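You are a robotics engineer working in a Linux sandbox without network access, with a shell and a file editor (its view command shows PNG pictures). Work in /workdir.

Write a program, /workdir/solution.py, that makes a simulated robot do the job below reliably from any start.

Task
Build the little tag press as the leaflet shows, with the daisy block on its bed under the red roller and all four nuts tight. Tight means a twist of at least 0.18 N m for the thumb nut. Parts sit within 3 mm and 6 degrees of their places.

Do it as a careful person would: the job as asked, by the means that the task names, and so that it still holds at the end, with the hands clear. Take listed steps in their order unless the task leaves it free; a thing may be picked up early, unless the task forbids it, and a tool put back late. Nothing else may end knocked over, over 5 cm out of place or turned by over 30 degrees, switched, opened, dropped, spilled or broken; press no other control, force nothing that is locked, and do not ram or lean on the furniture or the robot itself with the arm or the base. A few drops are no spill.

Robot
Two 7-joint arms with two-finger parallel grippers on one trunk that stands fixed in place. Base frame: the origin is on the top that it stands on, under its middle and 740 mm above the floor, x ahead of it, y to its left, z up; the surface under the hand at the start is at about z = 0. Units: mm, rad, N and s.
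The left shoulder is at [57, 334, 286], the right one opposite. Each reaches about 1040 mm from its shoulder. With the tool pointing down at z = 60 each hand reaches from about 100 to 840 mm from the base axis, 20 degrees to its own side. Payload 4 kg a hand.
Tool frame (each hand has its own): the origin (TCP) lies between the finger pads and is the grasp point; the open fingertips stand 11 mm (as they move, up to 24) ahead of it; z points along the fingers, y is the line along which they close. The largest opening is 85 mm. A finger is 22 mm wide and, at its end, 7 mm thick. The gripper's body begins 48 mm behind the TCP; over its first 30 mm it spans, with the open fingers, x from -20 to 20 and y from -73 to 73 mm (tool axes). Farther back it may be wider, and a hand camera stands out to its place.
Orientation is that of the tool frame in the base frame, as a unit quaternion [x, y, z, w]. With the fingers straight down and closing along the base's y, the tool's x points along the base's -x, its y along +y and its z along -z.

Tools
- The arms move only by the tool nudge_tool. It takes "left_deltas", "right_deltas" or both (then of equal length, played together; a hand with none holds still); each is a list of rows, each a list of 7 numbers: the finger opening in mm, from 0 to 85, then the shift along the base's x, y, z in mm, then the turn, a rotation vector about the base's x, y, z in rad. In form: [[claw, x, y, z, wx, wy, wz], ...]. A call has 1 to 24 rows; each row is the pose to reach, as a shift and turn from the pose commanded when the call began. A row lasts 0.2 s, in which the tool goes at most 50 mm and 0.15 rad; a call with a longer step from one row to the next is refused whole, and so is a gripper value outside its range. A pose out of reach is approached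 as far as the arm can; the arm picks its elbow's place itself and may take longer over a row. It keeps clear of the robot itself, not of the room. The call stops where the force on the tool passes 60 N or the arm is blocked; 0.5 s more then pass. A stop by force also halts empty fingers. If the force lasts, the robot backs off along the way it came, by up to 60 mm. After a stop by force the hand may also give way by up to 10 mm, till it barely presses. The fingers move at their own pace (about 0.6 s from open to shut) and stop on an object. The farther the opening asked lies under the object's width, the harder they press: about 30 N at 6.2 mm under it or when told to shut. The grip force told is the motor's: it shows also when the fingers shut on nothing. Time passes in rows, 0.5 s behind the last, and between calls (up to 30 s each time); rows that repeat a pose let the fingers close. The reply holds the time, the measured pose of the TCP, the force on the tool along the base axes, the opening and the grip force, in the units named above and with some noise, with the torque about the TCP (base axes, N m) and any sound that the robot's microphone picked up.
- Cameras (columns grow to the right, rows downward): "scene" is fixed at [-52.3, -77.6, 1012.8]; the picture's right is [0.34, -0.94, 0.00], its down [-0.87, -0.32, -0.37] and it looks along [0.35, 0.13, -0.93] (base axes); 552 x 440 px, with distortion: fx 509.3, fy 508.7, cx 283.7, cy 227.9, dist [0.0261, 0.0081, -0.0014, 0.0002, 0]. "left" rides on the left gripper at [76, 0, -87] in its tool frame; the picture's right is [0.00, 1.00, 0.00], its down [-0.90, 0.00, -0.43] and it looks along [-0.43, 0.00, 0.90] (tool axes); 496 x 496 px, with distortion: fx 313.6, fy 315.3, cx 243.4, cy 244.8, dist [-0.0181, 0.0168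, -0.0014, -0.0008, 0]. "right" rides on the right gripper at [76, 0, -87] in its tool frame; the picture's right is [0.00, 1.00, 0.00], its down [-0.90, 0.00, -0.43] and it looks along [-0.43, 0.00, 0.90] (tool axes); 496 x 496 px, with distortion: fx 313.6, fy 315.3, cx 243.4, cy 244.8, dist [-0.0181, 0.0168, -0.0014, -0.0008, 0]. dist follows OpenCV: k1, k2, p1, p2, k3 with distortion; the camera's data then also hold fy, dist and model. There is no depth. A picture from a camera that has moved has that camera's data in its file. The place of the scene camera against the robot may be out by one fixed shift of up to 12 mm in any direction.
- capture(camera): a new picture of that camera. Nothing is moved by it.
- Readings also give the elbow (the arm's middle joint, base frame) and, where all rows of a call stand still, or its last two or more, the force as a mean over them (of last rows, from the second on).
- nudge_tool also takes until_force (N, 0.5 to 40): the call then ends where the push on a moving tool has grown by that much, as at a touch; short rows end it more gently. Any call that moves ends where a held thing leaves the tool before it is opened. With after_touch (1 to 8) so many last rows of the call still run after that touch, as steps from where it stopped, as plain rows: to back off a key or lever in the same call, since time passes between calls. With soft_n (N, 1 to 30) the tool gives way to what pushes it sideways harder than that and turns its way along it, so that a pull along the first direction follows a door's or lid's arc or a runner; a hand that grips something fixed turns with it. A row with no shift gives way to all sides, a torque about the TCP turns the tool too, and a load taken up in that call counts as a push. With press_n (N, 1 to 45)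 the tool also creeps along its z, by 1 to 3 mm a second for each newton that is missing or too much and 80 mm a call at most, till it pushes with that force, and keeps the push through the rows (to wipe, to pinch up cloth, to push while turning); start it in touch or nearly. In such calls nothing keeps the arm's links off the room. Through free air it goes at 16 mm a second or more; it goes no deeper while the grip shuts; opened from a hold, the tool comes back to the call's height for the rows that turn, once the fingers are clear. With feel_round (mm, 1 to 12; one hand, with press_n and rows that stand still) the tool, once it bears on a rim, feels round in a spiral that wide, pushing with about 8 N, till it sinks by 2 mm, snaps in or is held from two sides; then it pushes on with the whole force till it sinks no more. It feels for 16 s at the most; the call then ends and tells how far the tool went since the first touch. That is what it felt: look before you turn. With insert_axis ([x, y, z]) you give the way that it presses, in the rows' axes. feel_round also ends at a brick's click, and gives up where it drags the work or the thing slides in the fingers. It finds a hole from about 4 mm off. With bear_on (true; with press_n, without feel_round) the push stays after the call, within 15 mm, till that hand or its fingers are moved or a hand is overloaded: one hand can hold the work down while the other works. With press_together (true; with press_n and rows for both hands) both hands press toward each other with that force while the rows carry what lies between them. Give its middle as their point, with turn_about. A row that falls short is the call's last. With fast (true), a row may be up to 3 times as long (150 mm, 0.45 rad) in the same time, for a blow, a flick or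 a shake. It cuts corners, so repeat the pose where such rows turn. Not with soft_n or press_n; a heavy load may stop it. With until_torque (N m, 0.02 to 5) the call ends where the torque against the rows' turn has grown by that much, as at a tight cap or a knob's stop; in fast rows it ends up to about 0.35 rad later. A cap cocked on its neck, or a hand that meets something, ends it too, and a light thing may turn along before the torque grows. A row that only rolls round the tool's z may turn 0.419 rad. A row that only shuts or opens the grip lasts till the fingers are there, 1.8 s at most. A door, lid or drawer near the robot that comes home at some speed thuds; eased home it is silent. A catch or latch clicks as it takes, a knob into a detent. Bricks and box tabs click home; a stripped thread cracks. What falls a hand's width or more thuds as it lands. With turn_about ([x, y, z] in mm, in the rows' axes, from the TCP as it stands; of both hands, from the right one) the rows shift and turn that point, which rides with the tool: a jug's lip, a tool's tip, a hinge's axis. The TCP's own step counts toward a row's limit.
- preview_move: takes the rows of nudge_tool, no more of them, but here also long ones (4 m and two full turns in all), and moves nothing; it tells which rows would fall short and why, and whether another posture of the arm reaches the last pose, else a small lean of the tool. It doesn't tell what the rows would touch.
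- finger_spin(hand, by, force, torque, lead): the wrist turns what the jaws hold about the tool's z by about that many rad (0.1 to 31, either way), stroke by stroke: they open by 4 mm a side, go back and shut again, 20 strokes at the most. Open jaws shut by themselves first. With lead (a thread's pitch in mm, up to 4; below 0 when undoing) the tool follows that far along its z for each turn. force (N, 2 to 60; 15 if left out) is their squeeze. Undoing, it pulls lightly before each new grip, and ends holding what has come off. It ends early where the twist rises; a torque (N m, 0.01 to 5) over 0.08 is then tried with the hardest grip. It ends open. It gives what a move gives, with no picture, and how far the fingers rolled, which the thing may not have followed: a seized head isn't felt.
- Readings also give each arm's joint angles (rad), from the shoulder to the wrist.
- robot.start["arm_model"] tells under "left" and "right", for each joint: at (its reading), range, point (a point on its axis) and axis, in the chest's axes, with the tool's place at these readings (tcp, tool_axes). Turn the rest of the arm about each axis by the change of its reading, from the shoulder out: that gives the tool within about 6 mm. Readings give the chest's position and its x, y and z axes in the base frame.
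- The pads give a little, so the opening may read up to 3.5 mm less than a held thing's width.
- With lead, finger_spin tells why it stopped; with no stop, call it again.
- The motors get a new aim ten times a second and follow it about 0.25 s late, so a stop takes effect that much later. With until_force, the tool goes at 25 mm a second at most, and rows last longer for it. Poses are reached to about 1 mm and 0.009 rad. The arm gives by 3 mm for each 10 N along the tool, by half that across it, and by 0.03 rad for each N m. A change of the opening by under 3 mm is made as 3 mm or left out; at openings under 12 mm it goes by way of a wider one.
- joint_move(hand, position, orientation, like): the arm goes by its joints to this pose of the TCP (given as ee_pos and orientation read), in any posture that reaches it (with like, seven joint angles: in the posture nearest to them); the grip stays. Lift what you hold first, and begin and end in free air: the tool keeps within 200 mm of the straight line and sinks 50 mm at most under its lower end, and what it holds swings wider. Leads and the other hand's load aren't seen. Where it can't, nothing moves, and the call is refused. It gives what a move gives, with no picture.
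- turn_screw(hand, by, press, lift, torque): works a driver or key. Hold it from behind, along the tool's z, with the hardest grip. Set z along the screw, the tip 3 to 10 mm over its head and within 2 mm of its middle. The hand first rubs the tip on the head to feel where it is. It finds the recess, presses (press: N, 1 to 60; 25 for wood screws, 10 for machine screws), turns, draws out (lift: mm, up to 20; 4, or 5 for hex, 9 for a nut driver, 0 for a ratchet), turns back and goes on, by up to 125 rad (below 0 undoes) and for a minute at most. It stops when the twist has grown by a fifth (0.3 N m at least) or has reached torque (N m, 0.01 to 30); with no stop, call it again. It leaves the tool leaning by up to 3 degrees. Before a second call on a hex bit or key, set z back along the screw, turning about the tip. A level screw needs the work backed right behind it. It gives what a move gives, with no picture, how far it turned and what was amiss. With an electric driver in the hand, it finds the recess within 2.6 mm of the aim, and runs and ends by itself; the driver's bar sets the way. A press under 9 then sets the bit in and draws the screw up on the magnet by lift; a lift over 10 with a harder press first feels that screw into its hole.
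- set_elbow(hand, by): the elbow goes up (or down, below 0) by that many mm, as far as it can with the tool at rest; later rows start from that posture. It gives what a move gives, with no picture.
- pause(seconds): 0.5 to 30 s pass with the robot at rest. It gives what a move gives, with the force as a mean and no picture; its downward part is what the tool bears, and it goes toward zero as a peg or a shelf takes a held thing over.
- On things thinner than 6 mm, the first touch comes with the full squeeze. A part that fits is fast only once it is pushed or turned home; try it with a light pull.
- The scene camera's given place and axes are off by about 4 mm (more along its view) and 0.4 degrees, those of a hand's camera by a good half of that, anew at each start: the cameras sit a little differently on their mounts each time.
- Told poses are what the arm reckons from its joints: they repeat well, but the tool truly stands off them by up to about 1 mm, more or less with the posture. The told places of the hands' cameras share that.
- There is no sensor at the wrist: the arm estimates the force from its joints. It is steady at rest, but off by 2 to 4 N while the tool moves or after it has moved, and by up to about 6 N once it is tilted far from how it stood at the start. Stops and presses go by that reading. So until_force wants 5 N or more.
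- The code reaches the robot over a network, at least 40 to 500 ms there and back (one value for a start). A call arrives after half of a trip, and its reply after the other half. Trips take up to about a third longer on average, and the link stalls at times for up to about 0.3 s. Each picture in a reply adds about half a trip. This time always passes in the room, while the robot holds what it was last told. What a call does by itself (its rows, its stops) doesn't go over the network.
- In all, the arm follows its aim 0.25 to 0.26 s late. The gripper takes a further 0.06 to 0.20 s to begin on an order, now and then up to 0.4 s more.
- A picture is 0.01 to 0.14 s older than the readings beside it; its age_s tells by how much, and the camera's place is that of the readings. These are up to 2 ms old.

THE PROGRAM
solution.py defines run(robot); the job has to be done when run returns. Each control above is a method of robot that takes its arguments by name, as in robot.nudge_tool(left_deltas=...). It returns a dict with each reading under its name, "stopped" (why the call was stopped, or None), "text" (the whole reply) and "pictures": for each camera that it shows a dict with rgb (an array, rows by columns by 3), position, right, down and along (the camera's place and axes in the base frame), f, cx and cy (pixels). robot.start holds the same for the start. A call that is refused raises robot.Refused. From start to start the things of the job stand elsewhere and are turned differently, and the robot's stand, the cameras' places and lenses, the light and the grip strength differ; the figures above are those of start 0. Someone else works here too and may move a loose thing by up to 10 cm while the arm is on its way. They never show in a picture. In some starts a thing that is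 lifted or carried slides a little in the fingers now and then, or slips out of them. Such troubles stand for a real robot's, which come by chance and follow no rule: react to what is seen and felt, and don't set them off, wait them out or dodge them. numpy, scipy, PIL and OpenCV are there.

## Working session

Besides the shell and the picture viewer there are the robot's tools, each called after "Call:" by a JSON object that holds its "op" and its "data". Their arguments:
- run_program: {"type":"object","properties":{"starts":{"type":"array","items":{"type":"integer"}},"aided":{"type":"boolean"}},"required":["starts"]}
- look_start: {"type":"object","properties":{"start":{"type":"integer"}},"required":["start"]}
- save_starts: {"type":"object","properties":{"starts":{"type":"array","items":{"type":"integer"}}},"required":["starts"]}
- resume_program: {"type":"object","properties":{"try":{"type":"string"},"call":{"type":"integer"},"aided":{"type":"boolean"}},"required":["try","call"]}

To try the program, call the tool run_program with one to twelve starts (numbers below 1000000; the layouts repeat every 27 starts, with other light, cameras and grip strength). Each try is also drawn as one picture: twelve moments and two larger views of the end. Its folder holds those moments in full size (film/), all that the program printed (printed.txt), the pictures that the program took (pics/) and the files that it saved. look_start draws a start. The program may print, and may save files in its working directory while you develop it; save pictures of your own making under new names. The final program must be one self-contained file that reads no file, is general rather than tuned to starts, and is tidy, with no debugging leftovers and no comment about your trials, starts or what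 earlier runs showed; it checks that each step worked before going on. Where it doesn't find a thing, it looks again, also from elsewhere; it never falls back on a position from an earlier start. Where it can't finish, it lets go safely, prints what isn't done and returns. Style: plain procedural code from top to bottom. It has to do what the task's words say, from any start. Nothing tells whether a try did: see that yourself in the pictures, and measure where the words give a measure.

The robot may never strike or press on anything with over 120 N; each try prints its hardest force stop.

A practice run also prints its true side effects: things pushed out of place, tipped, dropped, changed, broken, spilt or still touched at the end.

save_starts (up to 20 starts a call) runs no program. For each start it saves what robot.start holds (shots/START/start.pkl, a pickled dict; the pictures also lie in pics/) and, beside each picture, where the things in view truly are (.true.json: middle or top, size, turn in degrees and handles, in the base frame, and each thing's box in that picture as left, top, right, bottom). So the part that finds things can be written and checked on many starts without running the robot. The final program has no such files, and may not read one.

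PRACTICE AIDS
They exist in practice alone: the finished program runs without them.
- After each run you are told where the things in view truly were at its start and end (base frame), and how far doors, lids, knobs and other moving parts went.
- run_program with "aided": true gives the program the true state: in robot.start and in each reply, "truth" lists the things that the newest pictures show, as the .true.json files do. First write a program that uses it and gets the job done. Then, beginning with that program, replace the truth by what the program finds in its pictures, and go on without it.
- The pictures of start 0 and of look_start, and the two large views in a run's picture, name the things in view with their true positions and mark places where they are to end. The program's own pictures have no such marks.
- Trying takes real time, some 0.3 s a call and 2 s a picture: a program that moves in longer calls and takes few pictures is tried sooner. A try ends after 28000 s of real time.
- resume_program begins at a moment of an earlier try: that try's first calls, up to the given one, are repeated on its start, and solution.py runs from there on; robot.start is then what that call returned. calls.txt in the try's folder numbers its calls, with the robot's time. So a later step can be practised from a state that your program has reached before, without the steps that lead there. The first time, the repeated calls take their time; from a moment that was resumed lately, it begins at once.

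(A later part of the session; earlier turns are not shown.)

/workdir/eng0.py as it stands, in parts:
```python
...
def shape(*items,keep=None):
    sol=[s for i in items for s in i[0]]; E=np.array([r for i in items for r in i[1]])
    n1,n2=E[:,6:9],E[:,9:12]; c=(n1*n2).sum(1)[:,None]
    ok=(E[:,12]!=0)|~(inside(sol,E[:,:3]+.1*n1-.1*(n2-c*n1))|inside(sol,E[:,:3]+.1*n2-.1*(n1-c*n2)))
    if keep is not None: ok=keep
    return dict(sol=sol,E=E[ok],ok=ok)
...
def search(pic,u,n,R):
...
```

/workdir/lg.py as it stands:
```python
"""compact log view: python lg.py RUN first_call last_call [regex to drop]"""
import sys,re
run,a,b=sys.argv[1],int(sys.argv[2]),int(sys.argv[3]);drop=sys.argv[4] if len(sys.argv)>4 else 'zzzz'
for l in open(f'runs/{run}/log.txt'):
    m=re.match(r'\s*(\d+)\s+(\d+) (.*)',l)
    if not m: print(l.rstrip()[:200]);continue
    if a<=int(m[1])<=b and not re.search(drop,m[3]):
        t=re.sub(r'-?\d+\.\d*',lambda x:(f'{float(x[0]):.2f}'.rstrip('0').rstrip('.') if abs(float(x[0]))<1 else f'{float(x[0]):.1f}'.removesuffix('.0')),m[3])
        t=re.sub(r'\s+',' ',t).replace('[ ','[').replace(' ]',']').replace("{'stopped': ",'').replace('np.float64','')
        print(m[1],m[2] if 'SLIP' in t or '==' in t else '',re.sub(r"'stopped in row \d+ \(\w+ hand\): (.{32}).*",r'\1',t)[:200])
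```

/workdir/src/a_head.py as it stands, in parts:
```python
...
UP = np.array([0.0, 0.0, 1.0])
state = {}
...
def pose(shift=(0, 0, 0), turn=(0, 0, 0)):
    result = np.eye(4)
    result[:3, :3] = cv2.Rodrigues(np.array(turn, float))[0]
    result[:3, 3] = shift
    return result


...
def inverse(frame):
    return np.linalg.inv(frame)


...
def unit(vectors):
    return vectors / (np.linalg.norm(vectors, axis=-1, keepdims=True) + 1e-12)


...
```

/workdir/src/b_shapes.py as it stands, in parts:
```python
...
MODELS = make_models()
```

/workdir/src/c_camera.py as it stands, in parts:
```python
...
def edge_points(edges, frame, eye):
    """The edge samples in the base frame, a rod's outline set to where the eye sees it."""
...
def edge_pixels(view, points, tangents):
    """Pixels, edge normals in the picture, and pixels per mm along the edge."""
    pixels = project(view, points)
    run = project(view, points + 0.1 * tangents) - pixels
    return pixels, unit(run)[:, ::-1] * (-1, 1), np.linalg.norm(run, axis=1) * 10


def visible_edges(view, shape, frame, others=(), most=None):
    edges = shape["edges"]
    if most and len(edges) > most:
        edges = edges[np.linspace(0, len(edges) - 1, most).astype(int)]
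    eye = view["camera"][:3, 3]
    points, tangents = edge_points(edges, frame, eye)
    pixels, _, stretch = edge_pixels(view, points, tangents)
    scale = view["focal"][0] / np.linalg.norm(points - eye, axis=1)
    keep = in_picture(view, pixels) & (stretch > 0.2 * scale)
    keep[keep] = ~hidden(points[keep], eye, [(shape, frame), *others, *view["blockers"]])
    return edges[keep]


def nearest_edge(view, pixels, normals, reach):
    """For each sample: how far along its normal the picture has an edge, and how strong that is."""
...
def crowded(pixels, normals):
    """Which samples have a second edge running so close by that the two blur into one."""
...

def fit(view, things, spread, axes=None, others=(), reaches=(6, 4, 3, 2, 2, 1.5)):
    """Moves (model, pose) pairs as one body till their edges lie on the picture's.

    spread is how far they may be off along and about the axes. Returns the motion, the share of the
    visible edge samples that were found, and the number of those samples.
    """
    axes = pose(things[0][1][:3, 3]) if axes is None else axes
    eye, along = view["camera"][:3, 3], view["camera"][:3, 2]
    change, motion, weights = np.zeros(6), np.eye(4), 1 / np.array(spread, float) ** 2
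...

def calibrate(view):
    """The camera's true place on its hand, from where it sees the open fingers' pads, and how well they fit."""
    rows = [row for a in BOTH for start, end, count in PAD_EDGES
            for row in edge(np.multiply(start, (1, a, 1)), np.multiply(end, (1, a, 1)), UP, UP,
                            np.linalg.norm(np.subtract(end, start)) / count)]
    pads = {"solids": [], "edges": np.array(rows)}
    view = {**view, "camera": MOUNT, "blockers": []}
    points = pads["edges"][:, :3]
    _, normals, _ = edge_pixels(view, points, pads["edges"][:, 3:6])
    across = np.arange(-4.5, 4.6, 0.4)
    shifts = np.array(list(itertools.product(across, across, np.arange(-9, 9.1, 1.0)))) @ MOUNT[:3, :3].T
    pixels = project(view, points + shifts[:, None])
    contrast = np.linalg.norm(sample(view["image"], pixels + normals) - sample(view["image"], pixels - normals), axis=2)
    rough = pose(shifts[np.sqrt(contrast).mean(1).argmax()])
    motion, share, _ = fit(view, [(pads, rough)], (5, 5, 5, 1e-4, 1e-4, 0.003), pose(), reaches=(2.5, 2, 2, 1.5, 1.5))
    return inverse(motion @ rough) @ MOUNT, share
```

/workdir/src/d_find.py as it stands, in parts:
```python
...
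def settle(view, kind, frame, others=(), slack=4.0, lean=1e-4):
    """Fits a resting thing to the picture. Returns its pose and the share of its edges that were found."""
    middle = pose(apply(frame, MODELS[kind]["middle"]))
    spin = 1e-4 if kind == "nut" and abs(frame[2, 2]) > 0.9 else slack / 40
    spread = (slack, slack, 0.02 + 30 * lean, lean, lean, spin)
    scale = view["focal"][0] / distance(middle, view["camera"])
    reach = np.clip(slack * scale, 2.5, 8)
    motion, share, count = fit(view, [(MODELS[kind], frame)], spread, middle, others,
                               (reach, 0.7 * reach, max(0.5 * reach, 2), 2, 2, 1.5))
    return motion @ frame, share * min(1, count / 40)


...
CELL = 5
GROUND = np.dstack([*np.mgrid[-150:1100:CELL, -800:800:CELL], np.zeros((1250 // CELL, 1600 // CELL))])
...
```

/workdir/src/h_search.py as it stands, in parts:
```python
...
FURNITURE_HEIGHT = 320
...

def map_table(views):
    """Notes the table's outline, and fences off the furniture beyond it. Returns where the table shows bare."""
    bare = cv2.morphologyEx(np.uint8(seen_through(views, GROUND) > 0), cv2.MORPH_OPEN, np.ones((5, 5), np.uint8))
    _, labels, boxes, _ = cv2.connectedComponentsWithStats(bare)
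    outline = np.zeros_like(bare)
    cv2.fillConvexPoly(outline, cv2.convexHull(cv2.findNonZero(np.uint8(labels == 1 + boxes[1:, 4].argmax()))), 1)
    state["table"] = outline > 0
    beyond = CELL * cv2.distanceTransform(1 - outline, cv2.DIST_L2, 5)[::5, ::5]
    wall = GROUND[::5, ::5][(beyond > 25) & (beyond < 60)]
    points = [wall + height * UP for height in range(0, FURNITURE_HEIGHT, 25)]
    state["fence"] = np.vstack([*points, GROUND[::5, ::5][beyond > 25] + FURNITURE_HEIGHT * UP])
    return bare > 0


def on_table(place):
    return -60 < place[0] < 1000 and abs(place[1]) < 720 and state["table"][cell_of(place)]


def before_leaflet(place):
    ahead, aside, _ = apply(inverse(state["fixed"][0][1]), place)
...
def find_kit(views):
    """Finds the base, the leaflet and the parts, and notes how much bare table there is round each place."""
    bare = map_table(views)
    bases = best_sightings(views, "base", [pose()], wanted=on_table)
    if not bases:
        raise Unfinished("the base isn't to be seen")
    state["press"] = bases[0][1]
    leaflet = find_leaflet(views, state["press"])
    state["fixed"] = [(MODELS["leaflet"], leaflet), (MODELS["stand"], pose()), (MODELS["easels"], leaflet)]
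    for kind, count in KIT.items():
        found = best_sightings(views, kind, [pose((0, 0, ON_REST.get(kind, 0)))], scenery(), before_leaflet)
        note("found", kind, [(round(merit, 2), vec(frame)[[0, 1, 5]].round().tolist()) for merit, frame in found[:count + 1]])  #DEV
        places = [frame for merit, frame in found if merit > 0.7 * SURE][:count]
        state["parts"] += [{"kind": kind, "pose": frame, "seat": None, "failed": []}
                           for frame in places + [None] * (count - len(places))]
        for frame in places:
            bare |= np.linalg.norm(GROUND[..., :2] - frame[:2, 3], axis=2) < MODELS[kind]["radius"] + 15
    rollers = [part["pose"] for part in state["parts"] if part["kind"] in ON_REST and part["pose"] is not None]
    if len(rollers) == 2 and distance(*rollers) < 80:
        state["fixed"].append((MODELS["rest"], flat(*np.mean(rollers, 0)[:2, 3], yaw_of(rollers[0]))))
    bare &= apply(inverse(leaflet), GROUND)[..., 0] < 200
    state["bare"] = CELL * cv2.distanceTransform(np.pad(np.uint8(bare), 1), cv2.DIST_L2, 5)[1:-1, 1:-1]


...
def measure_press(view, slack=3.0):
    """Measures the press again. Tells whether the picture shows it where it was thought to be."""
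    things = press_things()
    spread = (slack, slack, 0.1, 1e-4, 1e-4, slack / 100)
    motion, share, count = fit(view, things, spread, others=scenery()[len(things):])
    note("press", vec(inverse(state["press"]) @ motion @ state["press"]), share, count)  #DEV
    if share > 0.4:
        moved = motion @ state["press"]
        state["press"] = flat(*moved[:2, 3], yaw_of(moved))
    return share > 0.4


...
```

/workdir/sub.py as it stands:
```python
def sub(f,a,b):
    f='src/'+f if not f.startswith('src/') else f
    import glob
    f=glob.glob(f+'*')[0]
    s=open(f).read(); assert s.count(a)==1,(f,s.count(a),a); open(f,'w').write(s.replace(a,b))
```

View /tmp/s.png

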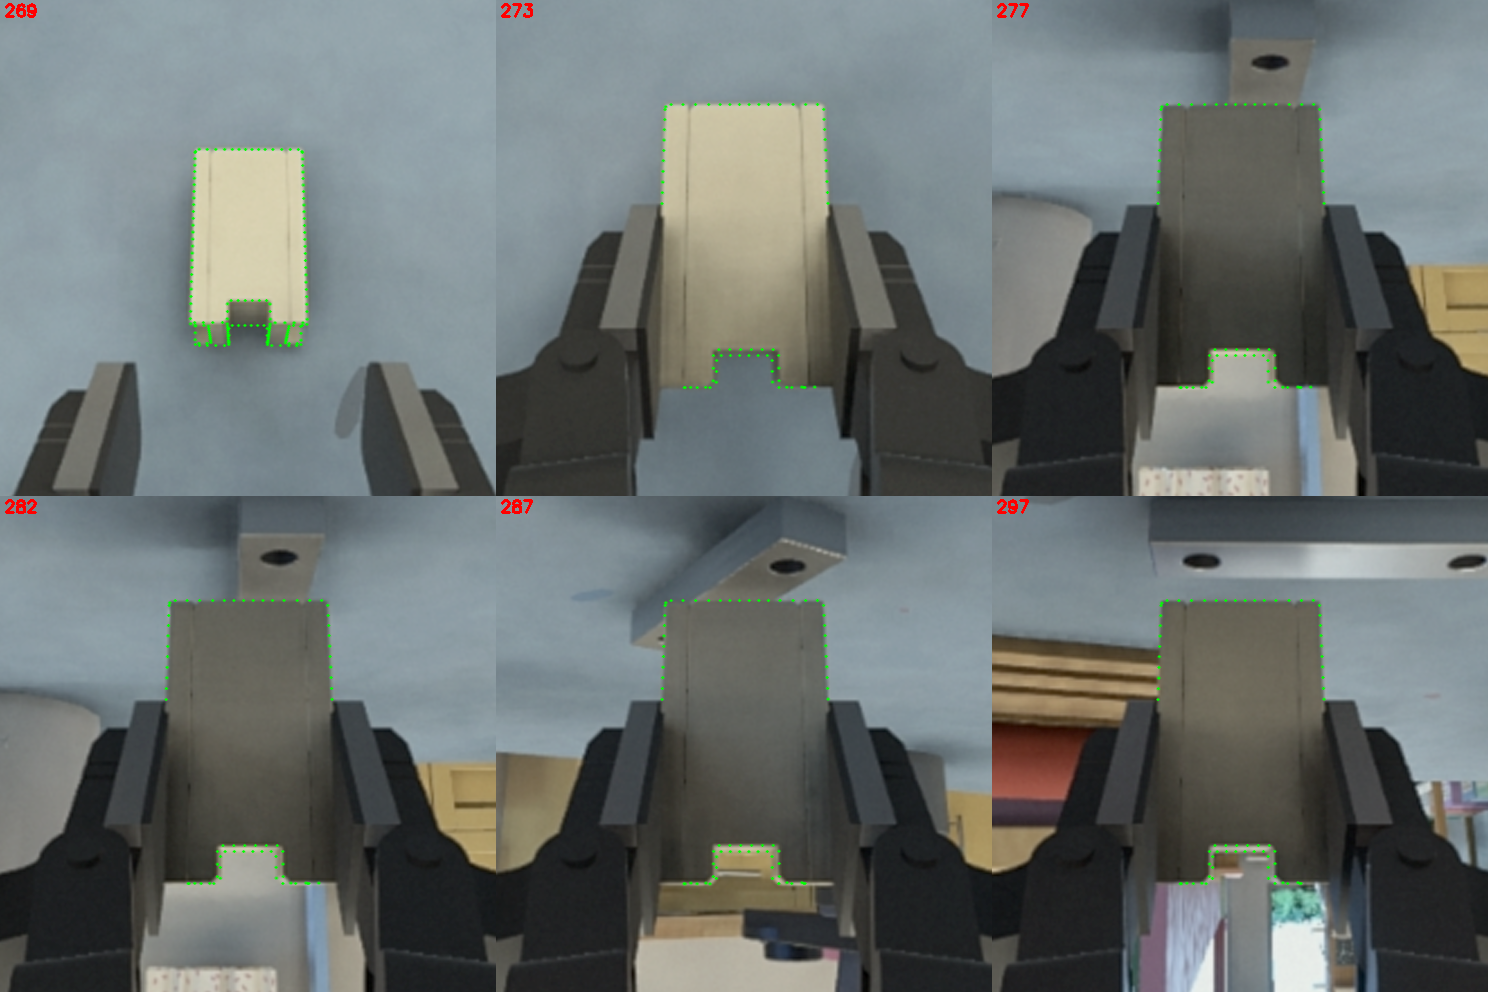

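```bash
cd /workdir && for s in 0 1 3 4 6 9 12 15 20 22 23 25; do python lg.py 015_start$s 0 9999 'TRUTH|^press|^hover|gripped|elbow|^way|move ends' | awk -v s=$s '/== plan/{stage=0} /load /{stage++} /SLID/{print s, "st" stage, $0} /put away|bad grip/{print s,$0}' | sed -E 's/load (\w+) \[[^]]*\]/\1/' | cut -c1-100; done | awk '{printf "%s | ", $0; if (NR%2==0) print ""}' | sed 's/SLID//g; s/  */ /g'
```

```text
0 st5 72 frame 0.51 [0.13 0 8.4 0.03 -0.3 -0.15] 0.84 | 0 73 put away | 
0 163 bad grip 0 | 0 st2 190 daisy 0.46 [-2.3 -0.01 4 0.07 0.61 0.02] 0.89 | 
0 291 put away | 0 st2 306 rubber 0.27 [2.1 0.02 3 -0.01 1.5 -0.04] 0.81 | 
0 st2 327 pressure 0.57 [-3.2 0 4.3 0.16 2.7 -0.06] 0.87 | 0 st1 349 pressure 0.65 [-1.4 0.03 3 0.02 -0.52 0.05] 0.79 | 
0 st1 393 bar 0.67 [-1.1 -0 3 -0.02 -2.6 -0.06] 0.85 | 0 st1 494 nut 0.94 [-1.4 0.01 2.3 0.04 -0.46 0] 1 | 
0 st1 574 nut 0.71 [-1.4 0.04 2.1 0 0.21 -0] 0.86 | 0 st5 586 nut 0.63 [2.1 0.04 0.29 0.12 -6 0.05] 0.89 | 
0 st2 656 nut 0.85 [-1.3 0.03 2.1 -0.12 -0.93 0.16] 0.91 | 1 st1 149 bed 0.54 [-1.4 -0.3 1.9 0.02 -0.57 -0.48] 0.8 | 
1 st4 293 pressure 0.63 [-2 -0.05 1.4 -0.01 2.3 0.17] 0.7 | 1 st1 307 pressure 0.64 [0.91 -0.05 2 -0.04 -4.3 0.12] 0.81 | 
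1 st3 311 pressure 0.76 [-1.6 0.02 -0.33 0.05 3.6 0.04] 0.82 | 1 st2 562 nut 0.88 [-1.2 -0 1.9 0.03 -0.52 -0] 0.97 | 
3 st2 77 frame 0.69 [-1.2 -0.07 1.9 -0.03 0.84 -0.1] 0.8 | 3 st2 144 daisy 0.54 [-1.8 -0.01 3.5 0.19 2.1 -0.55] 0.84 | 
3 st2 232 bearing 0.64 [-1.7 0.01 3.4 -0.04 1.7 0.13] 0.95 | 3 st5 294 rubber 0.46 [-0.19 0.1 3.7 -0.01 -4.8 0.38] 0.62 | 
3 st1 311 pressure 0.74 [-0.91 -0.03 2.3 -0.02 -0.54 -0.04] 0.89 | 3 st1 335 pressure 0.74 [-1.4 0 2.4 0.01 0.41 0.02] 0.91 | 
3 st1 355 bar 0.65 [-1.4 -0.02 3.9 0.04 -2.9 -0.06] 0.88 | 3 st1 399 bar 0.69 [-1.8 0.06 3.9 0.02 -2 0.18] 0.86 | 
3 st1 435 nut 0.82 [-1.5 -0.13 2.1 -0.08 0.42 0.01] 0.94 | 3 st1 494 nut 0.83 [-1.3 0.04 2 -0.16 0.37 0.02] 0.99 | 
4 st1 59 frame 0.69 [-1.3 0.02 1.9 -0 0.68 0.12] 0.84 | 4 st2 165 bearing 0.64 [-1.7 0.01 2.4 -0.1 0.66 -0] 0.73 | 
4 247 put away | 4 299 put away | 
4 st1 336 pressure 0.62 [-0.21 -0.02 2.5 0.01 -1.9 0.02] 0.89 | 4 st3 341 pressure 0.8 [-1.3 -0.01 -0.58 -0.02 3.5 -0.06] 0.89 | 
4 st1 358 pressure 0.75 [-1.2 -0.01 1.9 -0 0.33 -0.03] 0.93 | 4 st2 419 bar 0.7 [-1.9 -0.03 2.7 0.07 -1.1 0.16] 0.91 | 
4 st1 453 nut 0.78 [-1.3 -0.01 2 0 0.25 0] 0.98 | 6 st1 69 frame 0.74 [-1.4 -0.04 1.9 -0.06 0.69 0.04] 0.89 | 
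9 st2 133 daisy 0.27 [1.5 -0.01 4.1 0.08 -0.64 0.07] 0.92 | 9 st1 185 bearing 0.79 [-1.1 -0.05 2.2 -0.01 0.21 -0.01] 0.89 | 
9 st2 267 rubber 0.59 [-1.1 -0.12 2.7 0.04 1.1 0.09] 0.78 | 9 286 bad grip 0 | 
9 st1 294 pressure 0.67 [-2.2 0.11 3.4 0.06 -1.2 -0.07] 0.81 | 9 st1 307 pressure 0.76 [-1.1 -0.02 2.1 0.03 -0.08 -0.01] 0.93 | 
9 st1 344 pressure 0.76 [-0.9 -0.02 2.1 0.02 -0.28 -0.01] 0.92 | 12 st2 73 frame 0.48 [-0.14 -0.01 2.4 -0.13 -0.94 -0.09] 0.8 | 
12 st2 88 frame 0.6 [-1.9 -0.14 2.3 -0.4 3.2 -0.24] 0.85 | 20 st1 51 frame 0.71 [-1.4 0.04 2.1 0.02 0.63 -0.05] 0.85 | 
20 st1 107 frame 0.41 [4.6 0.13 -4.5 -0.06 -6.3 -0.1] 0.81 | 20 279 put away | 
22 st1 54 frame 0.57 [-1.3 0.08 2.1 -0.06 0.58 0.24] 0.75 | 22 st2 88 steel 0.59 [3.4 0.15 -3.4 -0.05 -6.3 -0.2] 0.77 | 
22 st1 121 bed 0.47 [3.1 0.01 0.55 -0.06 0.79 -0.11] 0.63 | 22 132 bad grip 0 | 
22 st4 212 bearing 0.63 [-7 -0.23 3.4 -0.09 12 0.61] 0.71 | 22 213 put away | 
22 st5 215 bearing 0.54 [6.6 -0.01 -0.68 -0.09 -12 -0.49] 0.83 | 22 st2 265 bearing 0.71 [-1.4 -0.12 2.3 -0.1 0.57 0.1] 0.81 | 
22 st1 298 rubber 0.43 [-2.8 -0.03 2 0.01 0.4 0.04] 0.82 | 22 st1 320 pressure 0.73 [-1.6 -0.02 2.8 -0.05 0.65 0.02] 0.85 | 
22 st1 352 pressure 0.73 [-1.4 -0 3 -0 0.12 -0] 0.87 | 22 st1 416 nut 0.57 [-2 0.1 3.4 -0 0.17 -0.01] 0.86 | 
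22 st1 496 nut 0.6 [-2 0.04 3.1 0.05 0.69 -0.01] 0.98 | 22 531 put away | 
22 st1 544 nut 0.83 [-1.6 0.02 2.6 0.17 -0.42 -0.01] 0.97 | 22 579 put away | 
22 st1 666 nut 0.69 [-1.8 -0.01 2.7 -0.03 0.42 0.01] 0.99 | 22 st1 745 nut 0.64 [-2 0 3.1 0.01 0.57 -0] 0.99 | 
22 st5 757 nut 0.82 [1.4 0.05 -0.69 0.1 -2.8 0.05] 0.93 | 23 st2 78 steel 0.5 [4.6 0 0.63 -0.01 0.26 -0.05] 0.78 | 
23 st1 169 daisy 0.72 [-2.2 -0.05 2.7 -0.01 2.8 0.1] 0.9 | 23 st5 225 bearing 0.55 [-0.3 0.04 5.8 0.05 -0.91 -0.31] 0.92 | 
23 st6 283 rubber 0.44 [-0.11 0.03 2.9 -0.01 -4 0.02] 0.55 | 23 297 bad grip 0 | 
23 st1 319 pressure 0.79 [-1.2 -0.02 2 -0.01 0 -0.02] 0.93 | 23 st1 339 pressure 0.76 [-0.79 0.02 2.2 0.02 -0.86 0.01] 0.89 | 
23 st1 439 nut 0.86 [-1.1 -0.01 1.9 -0.09 -0.18 0.02] 0.97 | 25 st1 30 frame 0.69 [-1.2 0.08 1.9 0.09 0.42 0.24] 0.86 | 
25 st1 67 frame 0.7 [-1.2 -0.17 2 -0.11 0.81 -0.57] 0.83 | 25 st1 151 bearing 0.77 [-1.2 0.02 2.1 -0.03 0.37 -0.2] 0.84 | 
25 st2 199 rubber 0.53 [-1 0 2 0 -0.41 -0.02] 0.72 | 25 st1 222 pressure 0.76 [-1.4 0.01 2.1 0.02 0.94 -0.06] 0.92 | 
25 st1 251 pressure 0.75 [-0.87 0.01 2 0.02 -0.29 -0.03] 0.89 | 25 st1 296 bar 0.54 [-0.56 -0.04 2.2 0.03 -1.8 -0.24] 0.85 | 
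25 st1 310 bar 0.72 [-0.91 -0.05 2.4 0.01 -1.7 0.12] 0.92 | 25 st1 332 nut 0.7 [-1.5 -0.03 2.3 -0.06 0.02 0.02] 0.99 | 
25 st1 390 nut 0.65 [-1.5 -0.03 2.3 -0.02 0.24 0.01] 1 | 
```

```bash
cd /workdir && python lg.py 015_start0 244 292 'TRUTH|^press|gripped|move ends|^way|elbow' | cut -c1-110 | tail -32; echo; python lg.py 015_start4 225 247 'TRUTH|^press|gripped|move ends|^way|elbow|^load' | cut -c1-110; echo; python lg.py 015_start22 490 531 'TRUTH|^press|gripped|move ends|^way|elbow|^load' | cut -c1-110;  grep -h " down " runs/015_*/log.txt | grep -v "set down" | wc -l
```

```text
244  in seat bearing [0.05 -0.23 -0.36 -0.03 -0.62 -0.05] 0.91
244  ######## step 8 rubber cpu 80
244 486 == plan rubber left 11.8 [272.9 494.9 22 0 0 0.59] [0 0 15.8 180 0 0] False
248  confirm rubber [-0.25 1.1 -0.01 -0 -0 -0.11] 0.63 0.73
249  at grip [0.18 0.04 0.14 0 -0.23 0.09] [-0.5 0.2 -2.7]
252  load rubber [-0.61 -0.03 0 0.01 1.2 0.1] 0.7 [0.02 0.01 0.86 -0 -0.18 -0.01] 0.6 
254  load rubber [0 0 0.01 -0 0.5 0.01] 0.6 [-0.97 0.01 1.5 -0 -0.42 -0.02] 0.76 
256  load rubber [-0.09 0.03 0.02 -0.01 0.38 0.01] 0.6 [-0.9 -0.01 1.5 0 -0.85 -0.08] 0.76 
256  hover [0.22 0.18 42.6 0.29 -0.39 0.06]
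258  load rubber [-0.25 -0.02 0.02 0.01 0.36 -0.01] 0.53 [-0.66 0.02 1.4 -0.01 -1.2 -0.04] 0.82 
258  hover [0.05 0.17 37.1 -0.22 -0.41 0.13]
262  down [0.88 -0.16 3.1 -0.03 -0.1 0.37] [-0.9 2 -2.2]
265  load rubber [-0.29 0.02 0.02 -0.01 0.2 -0] 0.53 [-0.49 -0.01 1.6 0.01 -1.3 -0.06] 0.81 
265  hover [-0.81 0.46 42.2 -0.16 -0.28 -0.13]
267  load rubber [0.06 0.01 0.02 -0 0.12 -0.01] 0.56 [-0.59 0.01 1.5 -0 -1.4 -0.08] 0.8 
267  hover [0.11 -0.34 36.6 0.13 -0.1 -0.11]
271  down [1.1 -0.59 2.6 -0.16 -0.4 0.12] [0.1 0.9 -2.2]
274  load rubber [-0.17 -0.02 0.02 0.01 0.28 -0.01] 0.58 [-0.52 -0.01 1.6 0.01 -1.3 -0.08] 0.83 
274  hover [-0.13 0.31 43.1 -0.17 -0.2 0.09]
276  load rubber [0.06 0.02 0.02 -0.01 -0.06 -0.04] 0.61 [-0.61 0 1.5 0 -1.2 -0.06] 0.81 
276  hover [-0.03 -0.13 36.1 0.28 -0.12 -0.36]
280  down [1.3 -0.09 2.7 -0 -0.41 0] [-1.1 0.1 -3.3]
283  load rubber [-0.1 0.01 0.01 -0 0.09 0] 0.58 [-0.48 -0.04 1.5 0.02 -1.3 -0.04] 0.8 
283  hover [-0.08 0.31 42.5 -0.03 -0.03 0.04]
285  load rubber [0.05 -0.03 0.02 0.01 -0.04 -0] 0.6 [-0.66 -0.01 1.5 0.01 -1.3 -0.08] 0.71 
285  hover [-0.24 -0.43 36.3 -0.02 0.01 0.06]
289  down [-1.1 -0.26 8.9 -0.03 0.01 -0.52] [-0.7 1.7 -3.1]
291  put away

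227  down [1.1 -0.15 2.7 0.16 -0.37 0.05] [1 0 0.2]
230  hover [0.17 0.94 43.1 0.08 0.12 -0.06]
232  hover [0.2 -0.25 35.7 -0.08 -0.48 0.03]
236  down [1.9 0.47 3.1 -0.41 -0.16 0.04] [0.7 0.4 -0.3]
239  hover [0.48 0.54 43.1 -0.01 0.08 -0.04]
241  hover [-0.55 -0.14 36.1 -0.01 0.1 -0.06]
245  down [0.17 -0.11 3.1 -0.25 -0.31 0.11] [0.3 0.5 -0.1]
247  put away

490  in seat nut [0.15 0.37 -0.65 -0.22 -0.01 0] 0.87
490  ######## step 14 nut cpu 121
490 1211 == plan nut left 5.9 [329.4 408 -0 0 -0 0] [0 0 28.2 127.3 -127.3 0] False
492  confirm nut [1.1 -1.6 -0 -0 0 0] 0.93 0.81
493  at grip [0.11 0.38 -0.93 -0 -0.16 0.32] [-0.4 1.5 0.7]
500  hover [0.23 0.84 27 0.93 -0.22 0.02]
502  hover [-0.12 -0.18 20 0.37 0.19 -0.01]
505  down [-0.16 0.35 8.4 0.03 0.15 -0.01] [-2.2 0.8 1.6]
508  hover [0.1 0.58 27.1 0.12 0.09 0.04]
510  hover [0.71 -0.8 19.2 0.12 -0.44 0.03]
513  down [0.13 -0.61 8.3 -0.17 0.11 0.02] [-2 0.3 2]
516  hover [0.07 0.3 27 0.46 -0.21 0.09]
518  hover [-0.08 -0 19.7 0.02 -0.06 0.04]
521  down [0.25 -1.2 8.4 0.01 0.06 0.04] [-1.6 -0.4 2.3]
524  hover [-0.12 0.05 26.6 0.43 0.06 0.08]
526  hover [-0.19 0.16 20.1 0.54 0.04 -0.01]
529  down [0.55 0.48 8.3 -0.15 0.08 0.11] [-0.4 -0.7 2.6]
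531  put away
191
```

```bash
cd /workdir && cat > st.py <<'EOF'
import sys,re,glob,collections,numpy as np
D=collections.defaultdict(list)
for f in sorted(glob.glob(f'runs/{sys.argv[1]}_*/log.txt')):
    kind=None
    for l in open(f):
        w=l.split()
        if len(w)<4: continue
        nums=lambda s:[float(x) for x in re.findall(r'-?\d+\.?\d*(?:e-?\d+)?',s)]
        if w[2]=='==': kind=w[4]
        if w[2]=='down': D['down',kind].append(nums(l.split('down')[1])[2])
        if w[2:4]==['in','seat']:
            n=nums(l.split(kind)[1]);D['seat z',kind].append(n[2]);D['seat share',kind].append(n[6]);D['seat xy',kind].append(np.hypot(*n[:2]));D['seat tilt',kind].append(np.hypot(*n[3:5]))
        if w[2]=='confirm':
            n=nums(l.split(']')[1]);D['confirm',w[3]].append(n[0]+0.3*n[1])
        if w[2]=='press': n=nums(l.split('press')[1]);D['press share',kind].append(n[6]);D['press move',kind].append(np.hypot(*n[:2]))
for k in sorted(D):
    if len(sys.argv)>2 and not re.search(sys.argv[2],k[0]): continue
    v=np.sort(D[k]);f=lambda a:' '.join(f'{x:.2f}' if 'sh' in k[0] or 'conf' in k[0] else f'{x:.1f}' for x in a)
    print(*k,len(v),'|',f(v[:3]),'|',f([np.median(v)]),'|',f(v[-4:]))
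EOF
python st.py 015
```

```text
confirm bar 20 | 0.99 1.08 1.11 | 1.15 | 1.18 1.20 1.23 1.23
confirm bearing 28 | 1.07 1.08 1.09 | 1.16 | 1.24 1.25 1.26 1.26
confirm bed 15 | 0.81 0.93 0.94 | 1.17 | 1.20 1.20 1.21 1.22
confirm daisy 19 | 0.22 0.97 1.04 | 1.11 | 1.15 1.19 1.23 1.28
confirm frame 37 | 0.18 0.87 0.93 | 1.07 | 1.11 1.12 1.12 1.13
confirm nut 43 | 1.12 1.15 1.15 | 1.22 | 1.24 1.24 1.25 1.25
confirm pressure 22 | -0.06 -0.06 0.02 | 1.17 | 1.21 1.21 1.21 1.23
confirm rubber 14 | 0.85 0.86 0.90 | 0.92 | 0.93 0.95 0.96 0.99
confirm steel 14 | 0.63 0.69 0.73 | 0.86 | 0.95 0.96 1.02 1.06
down bar 22 | -2.7 -2.3 -1.5 | 0.7 | 17.7 18.2 18.4 18.4
down bearing 18 | -2.0 -2.0 -2.0 | 0.1 | 0.2 0.3 0.3 3.7
down bed 9 | -0.2 -0.1 -0.0 | 0.3 | 0.5 0.5 1.5 2.1
down daisy 9 | -0.1 0.1 0.3 | 0.5 | 0.7 0.7 0.7 0.8
down frame 27 | -1.6 -1.5 -1.4 | 0.1 | 3.7 5.3 7.0 121.5
down nut 56 | 3.6 3.9 3.9 | 6.2 | 9.4 9.8 9.9 9.9
down pressure 17 | 2.2 2.4 2.4 | 3.7 | 4.3 4.3 4.9 8.9
down rubber 22 | -1.5 -0.6 -0.0 | 2.7 | 3.1 3.1 4.1 8.9
down steel 11 | -0.2 -0.1 0.4 | 0.8 | 1.0 1.0 1.7 1.8
press move bar 76 | 0.0 0.0 0.0 | 0.2 | 1.1 1.2 1.2 1.3
press move bearing 72 | 0.0 0.1 0.1 | 0.3 | 1.0 1.1 1.5 1.6
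press move bed 37 | 0.1 0.1 0.1 | 0.3 | 0.7 0.8 1.0 1.2
press move daisy 36 | 0.2 0.2 0.2 | 0.5 | 1.2 1.4 1.4 2.2
press move frame 107 | 0.0 0.1 0.1 | 0.4 | 3.5 3.6 3.8 4.5
press move nut 178 | 0.0 0.0 0.0 | 0.3 | 1.3 1.3 1.7 2.3
press move pressure 66 | 0.0 0.1 0.1 | 0.3 | 0.9 1.2 1.4 1.8
press move rubber 63 | 0.1 0.1 0.1 | 0.3 | 0.7 1.0 1.0 1.2
press move steel 44 | 0.0 0.1 0.1 | 0.3 | 0.8 0.8 0.9 2.1
press share bar 76 | 0.58 0.59 0.59 | 0.71 | 0.76 0.77 0.78 0.80
press share bearing 72 | 0.66 0.68 0.69 | 0.78 | 0.82 0.83 0.84 0.85
press share bed 37 | 0.58 0.58 0.59 | 0.71 | 0.81 0.82 0.82 0.82
press share daisy 36 | 0.57 0.57 0.58 | 0.71 | 0.80 0.82 0.83 0.84
press share frame 107 | 0.27 0.29 0.34 | 0.77 | 0.88 0.88 0.88 0.89
press share nut 178 | 0.59 0.60 0.60 | 0.68 | 0.77 0.78 0.80 0.80
press share pressure 66 | 0.63 0.63 0.63 | 0.73 | 0.79 0.80 0.81 0.81
press share rubber 63 | 0.55 0.55 0.56 | 0.70 | 0.82 0.84 0.84 0.84
press share steel 44 | 0.61 0.62 0.62 | 0.74 | 0.83 0.83 0.83 0.87
seat share bar 16 | 0.88 0.88 0.89 | 0.93 | 0.98 0.98 1.00 1.00
seat share bearing 17 | 0.81 0.85 0.85 | 0.91 | 0.94 0.94 0.95 0.96
seat share bed 9 | 0.88 0.92 0.93 | 0.94 | 0.94 0.98 0.99 0.99
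seat share daisy 9 | 0.83 0.85 0.86 | 0.87 | 0.88 0.88 0.89 0.90
seat share frame 23 | 0.78 0.79 0.80 | 0.87 | 0.89 0.89 0.90 0.93
seat share nut 32 | 0.84 0.87 0.87 | 0.94 | 0.98 0.98 0.98 0.99
seat share pressure 16 | 0.63 0.65 0.66 | 0.78 | 0.83 0.85 0.87 0.89
seat share rubber 8 | 0.65 0.73 0.78 | 0.82 | 0.84 0.85 0.87 0.88
seat share steel 11 | 0.58 0.63 0.66 | 0.74 | 0.77 0.80 0.81 0.81
seat tilt bar 16 | 0.1 0.1 0.1 | 0.5 | 0.7 0.8 0.8 0.9
seat tilt bearing 17 | 0.4 0.6 0.7 | 1.1 | 1.6 1.6 1.6 2.0
seat tilt bed 9 | 0.1 0.2 0.2 | 0.2 | 0.3 0.5 0.5 0.8
seat tilt daisy 9 | 0.0 0.1 0.2 | 0.6 | 0.6 0.6 0.6 0.6
seat tilt frame 23 | 0.1 0.1 0.1 | 0.2 | 0.3 0.3 0.4 0.4
seat tilt nut 32 | 0.1 0.1 0.1 | 0.2 | 0.6 0.6 0.6 0.7
seat tilt pressure 16 | 0.1 0.2 0.2 | 0.4 | 0.7 0.8 0.8 1.6
seat tilt rubber 8 | 0.2 0.3 0.4 | 0.5 | 0.5 0.8 1.0 1.1
seat tilt steel 11 | 0.1 0.3 0.3 | 0.8 | 1.0 1.1 1.2 1.4
seat xy bar 16 | 0.1 0.1 0.2 | 0.3 | 0.7 0.7 0.8 0.8
seat xy bearing 17 | 0.2 0.2 0.3 | 0.6 | 0.8 0.9 0.9 0.9
seat xy bed 9 | 0.2 0.2 0.3 | 0.3 | 0.3 0.5 0.6 0.6
seat xy daisy 9 | 0.0 0.1 0.1 | 0.3 | 0.3 0.4 0.4 0.7
seat xy frame 23 | 0.1 0.1 0.1 | 0.3 | 0.5 0.6 0.9 1.0
seat xy nut 32 | 0.1 0.2 0.2 | 0.4 | 0.6 0.7 0.8 1.0
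seat xy pressure 16 | 0.1 0.1 0.1 | 0.2 | 0.4 0.4 0.5 1.0
seat xy rubber 8 | 0.1 0.3 0.4 | 0.5 | 0.5 0.7 0.9 0.9
seat xy steel 11 | 0.2 0.3 0.3 | 0.4 | 0.5 0.6 0.6 1.1
seat z bar 16 | -2.3 -2.2 -1.7 | -1.2 | -0.9 -0.6 -0.5 -0.3
seat z bearing 17 | -1.0 -0.7 -0.5 | 0.3 | 1.3 1.5 1.9 2.0
seat z bed 9 | -1.4 -0.9 -0.8 | -0.5 | -0.3 -0.2 -0.2 -0.1
seat z daisy 9 | -0.8 -0.5 -0.4 | 0.5 | 0.5 0.9 3.2 3.8
seat z frame 23 | -1.8 -1.8 -1.7 | -0.9 | -0.6 -0.6 -0.5 -0.5
seat z nut 32 | -1.6 -1.4 -1.0 | -0.4 | 0.4 0.4 0.5 1.6
seat z pressure 16 | -1.5 -1.3 -1.1 | -0.8 | -0.4 -0.2 -0.2 6.3
seat z rubber 8 | -1.5 -1.5 -1.4 | -1.1 | -0.9 -0.8 -0.4 -0.3
seat z steel 11 | -0.5 0.0 0.1 | 1.6 | 1.8 2.1 2.2 2.6
```

```bash
cd /workdir && cp -r src /tmp/src_015
python - <<'EOF'
from sub import sub
s=open('src/c_camera.py').read()
a=s.index('def fit(view, things');b=s.index('def calibrate(view)')
s=s[:a]+'''def edge_errors(view, seen, things, axes, reach):
    """For the seen edge samples: how their pixels move with the axes, their offsets, weights, and which are found."""
    eye, along = view["camera"][:3, 3], view["camera"][:3, 2]
    samples = [edge_points(edges, frame, eye) for edges, (_, frame) in zip(seen, things)]
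    points, tangents = (np.vstack(column) for column in zip(*samples))
    pixels, normals, _ = edge_pixels(view, points, tangents)
    offset, strength = nearest_edge(view, pixels, normals, reach)
    trust = np.minimum(strength / 15, 1) ** 2 / (1 + (offset / (0.3 * reach)) ** 2)
    if reach <= 3:
        trust[crowded(pixels, normals)] *= 0.15
    depth = ((points - eye) @ along)[:, None]
    across = normals @ view["camera"][:3, :2].T
    slope = view["focal"][0] / depth * (across - along * ((points - eye) * across).sum(1, keepdims=True) / depth)
    rows = np.c_[slope @ axes[:3, :3], np.cross(points - axes[:3, 3], slope) @ axes[:3, :3]]
    return rows, offset, trust, (np.abs(offset) < 0.9) & (strength > 4)


def fit(views, things, spread, axes=None, others=(), reaches=(6, 4, 3, 2, 2, 1.5)):
    """Moves (model, pose) pairs as one body till their edges lie on those in the pictures.

    spread is how far they may be off along and about the axes. Returns the motion, the share of the
    visible edge samples that were found, and the number of those samples.
    """
    axes = pose(things[0][1][:3, 3]) if axes is None else axes
    change, motion, weights = np.zeros(6), np.eye(4), 1 / np.array(spread, float) ** 2
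    for step, reach in enumerate(reaches):
        moved = [(shape, motion @ frame) for shape, frame in things]
        if step in (0, 3):
            seen = [[visible_edges(view, *thing, [*moved[:k], *moved[k + 1:], *others])
                     for k, thing in enumerate(moved)] for view in views]
        errors = [edge_errors(view, edges, moved, axes, reach)
                  for view, edges in zip(views, seen) if sum(map(len, edges)) >= 12]
        if not errors:
            return motion, 0.0, 0
        rows, offset, trust, found = map(np.concatenate, zip(*errors))
        change += np.linalg.solve(rows.T @ (rows * trust[:, None]) + np.diag(weights),
                                  rows.T @ (trust * offset) - weights * change)
        motion = axes @ pose(change[:3], change[3:]) @ inverse(axes)
    return motion, float(found.mean()), len(found)


'''+s[b:]
s=s.replace("motion, share, _ = fit(view, [(pads, rough)], (5, 5, 5, 1e-4, 1e-4, 0.003), pose(), reaches=(2.5, 2, 2, 1.5, 1.5))","motion, share, _ = fit([view], [(pads, rough)], (5, 5, 5, 1e-4, 1e-4, 0.003), pose(), (), (2.5, 2, 2, 1.5, 1.5))")
s=s.replace('''def visible_edges(view, shape, frame, others=(), most=None):
    edges = shape["edges"]
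    if most and len(edges) > most:
        edges = edges[np.linspace(0, len(edges) - 1, most).astype(int)]
    eye = view["camera"][:3, 3]
''','''def visible_edges(view, shape, frame, others=()):
    edges, eye = shape["edges"], view["camera"][:3, 3]
''')
open('src/c_camera.py','w').write(s)
sub('d_','motion, share, count = fit(view, [(MODELS[kind], frame)], spread, middle, others,','motion, share, count = fit([view], [(MODELS[kind], frame)], spread, middle, others,')
sub('h_','motion, share, count = fit(view, things, spread','motion, share, count = fit([view], things, spread')
# fence: leave the side that the leaflet faces open
sub('h_','''def map_table(views):
    """Notes the table's outline, and fences off the furniture beyond it. Returns where the table shows bare."""''','''def map_table(views):
    """Notes the table's outline. Returns where the table shows bare."""''')
sub('h_','''    state["table"] = outline > 0
    beyond = CELL * cv2.distanceTransform(1 - outline, cv2.DIST_L2, 5)[::5, ::5]
    wall = GROUND[::5, ::5][(beyond > 25) & (beyond < 60)]
    points = [wall + height * UP for height in range(0, FURNITURE_HEIGHT, 25)]
    state["fence"] = np.vstack([*points, GROUND[::5, ::5][beyond > 25] + FURNITURE_HEIGHT * UP])
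    return bare > 0
''','''    state["table"] = outline > 0
    return bare > 0


def fence_off(leaflet):
    """Points that stand for any furniture round the table, but for the side that the leaflet is read from."""
    places = GROUND[::5, ::5].reshape(-1, 3)
    inside = GROUND[state["table"]]
    beyond, nearest = cKDTree(inside).query(places)
    outside = (beyond > 25) & (unit(places - inside[nearest]) @ leaflet[:3, 0] > -0.85)
    walls = [places[outside & (beyond < 60)] + height * UP for height in range(0, FURNITURE_HEIGHT, 25)]
    return np.vstack([*walls, places[outside] + FURNITURE_HEIGHT * UP])
''')
sub('h_','''    state["fixed"] = [(MODELS["leaflet"]''','''    state["fence"] = fence_off(leaflet)
    state["fixed"] = [(MODELS["leaflet"]''')
EOF
grep -n "most" src/*.py | head; sed -n '/^def seen_through/,/^def cell_of/p' src/d_find.py | head -3
```

```text
src/d_find.py:121:    """Whether most of a thing would be in this picture."""
src/e_arm.py:90:    """Evenly spaced poses along these corners, at most step mm and turn rad apart."""
def seen_through(views, points):
    """For each point: 1 if some picture shows the table behind it, -1 if they show only other things, else 0."""
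    bare, covered = np.zeros(points.shape[:-1], bool), np.zeros(points.shape[:-1], bool)
```

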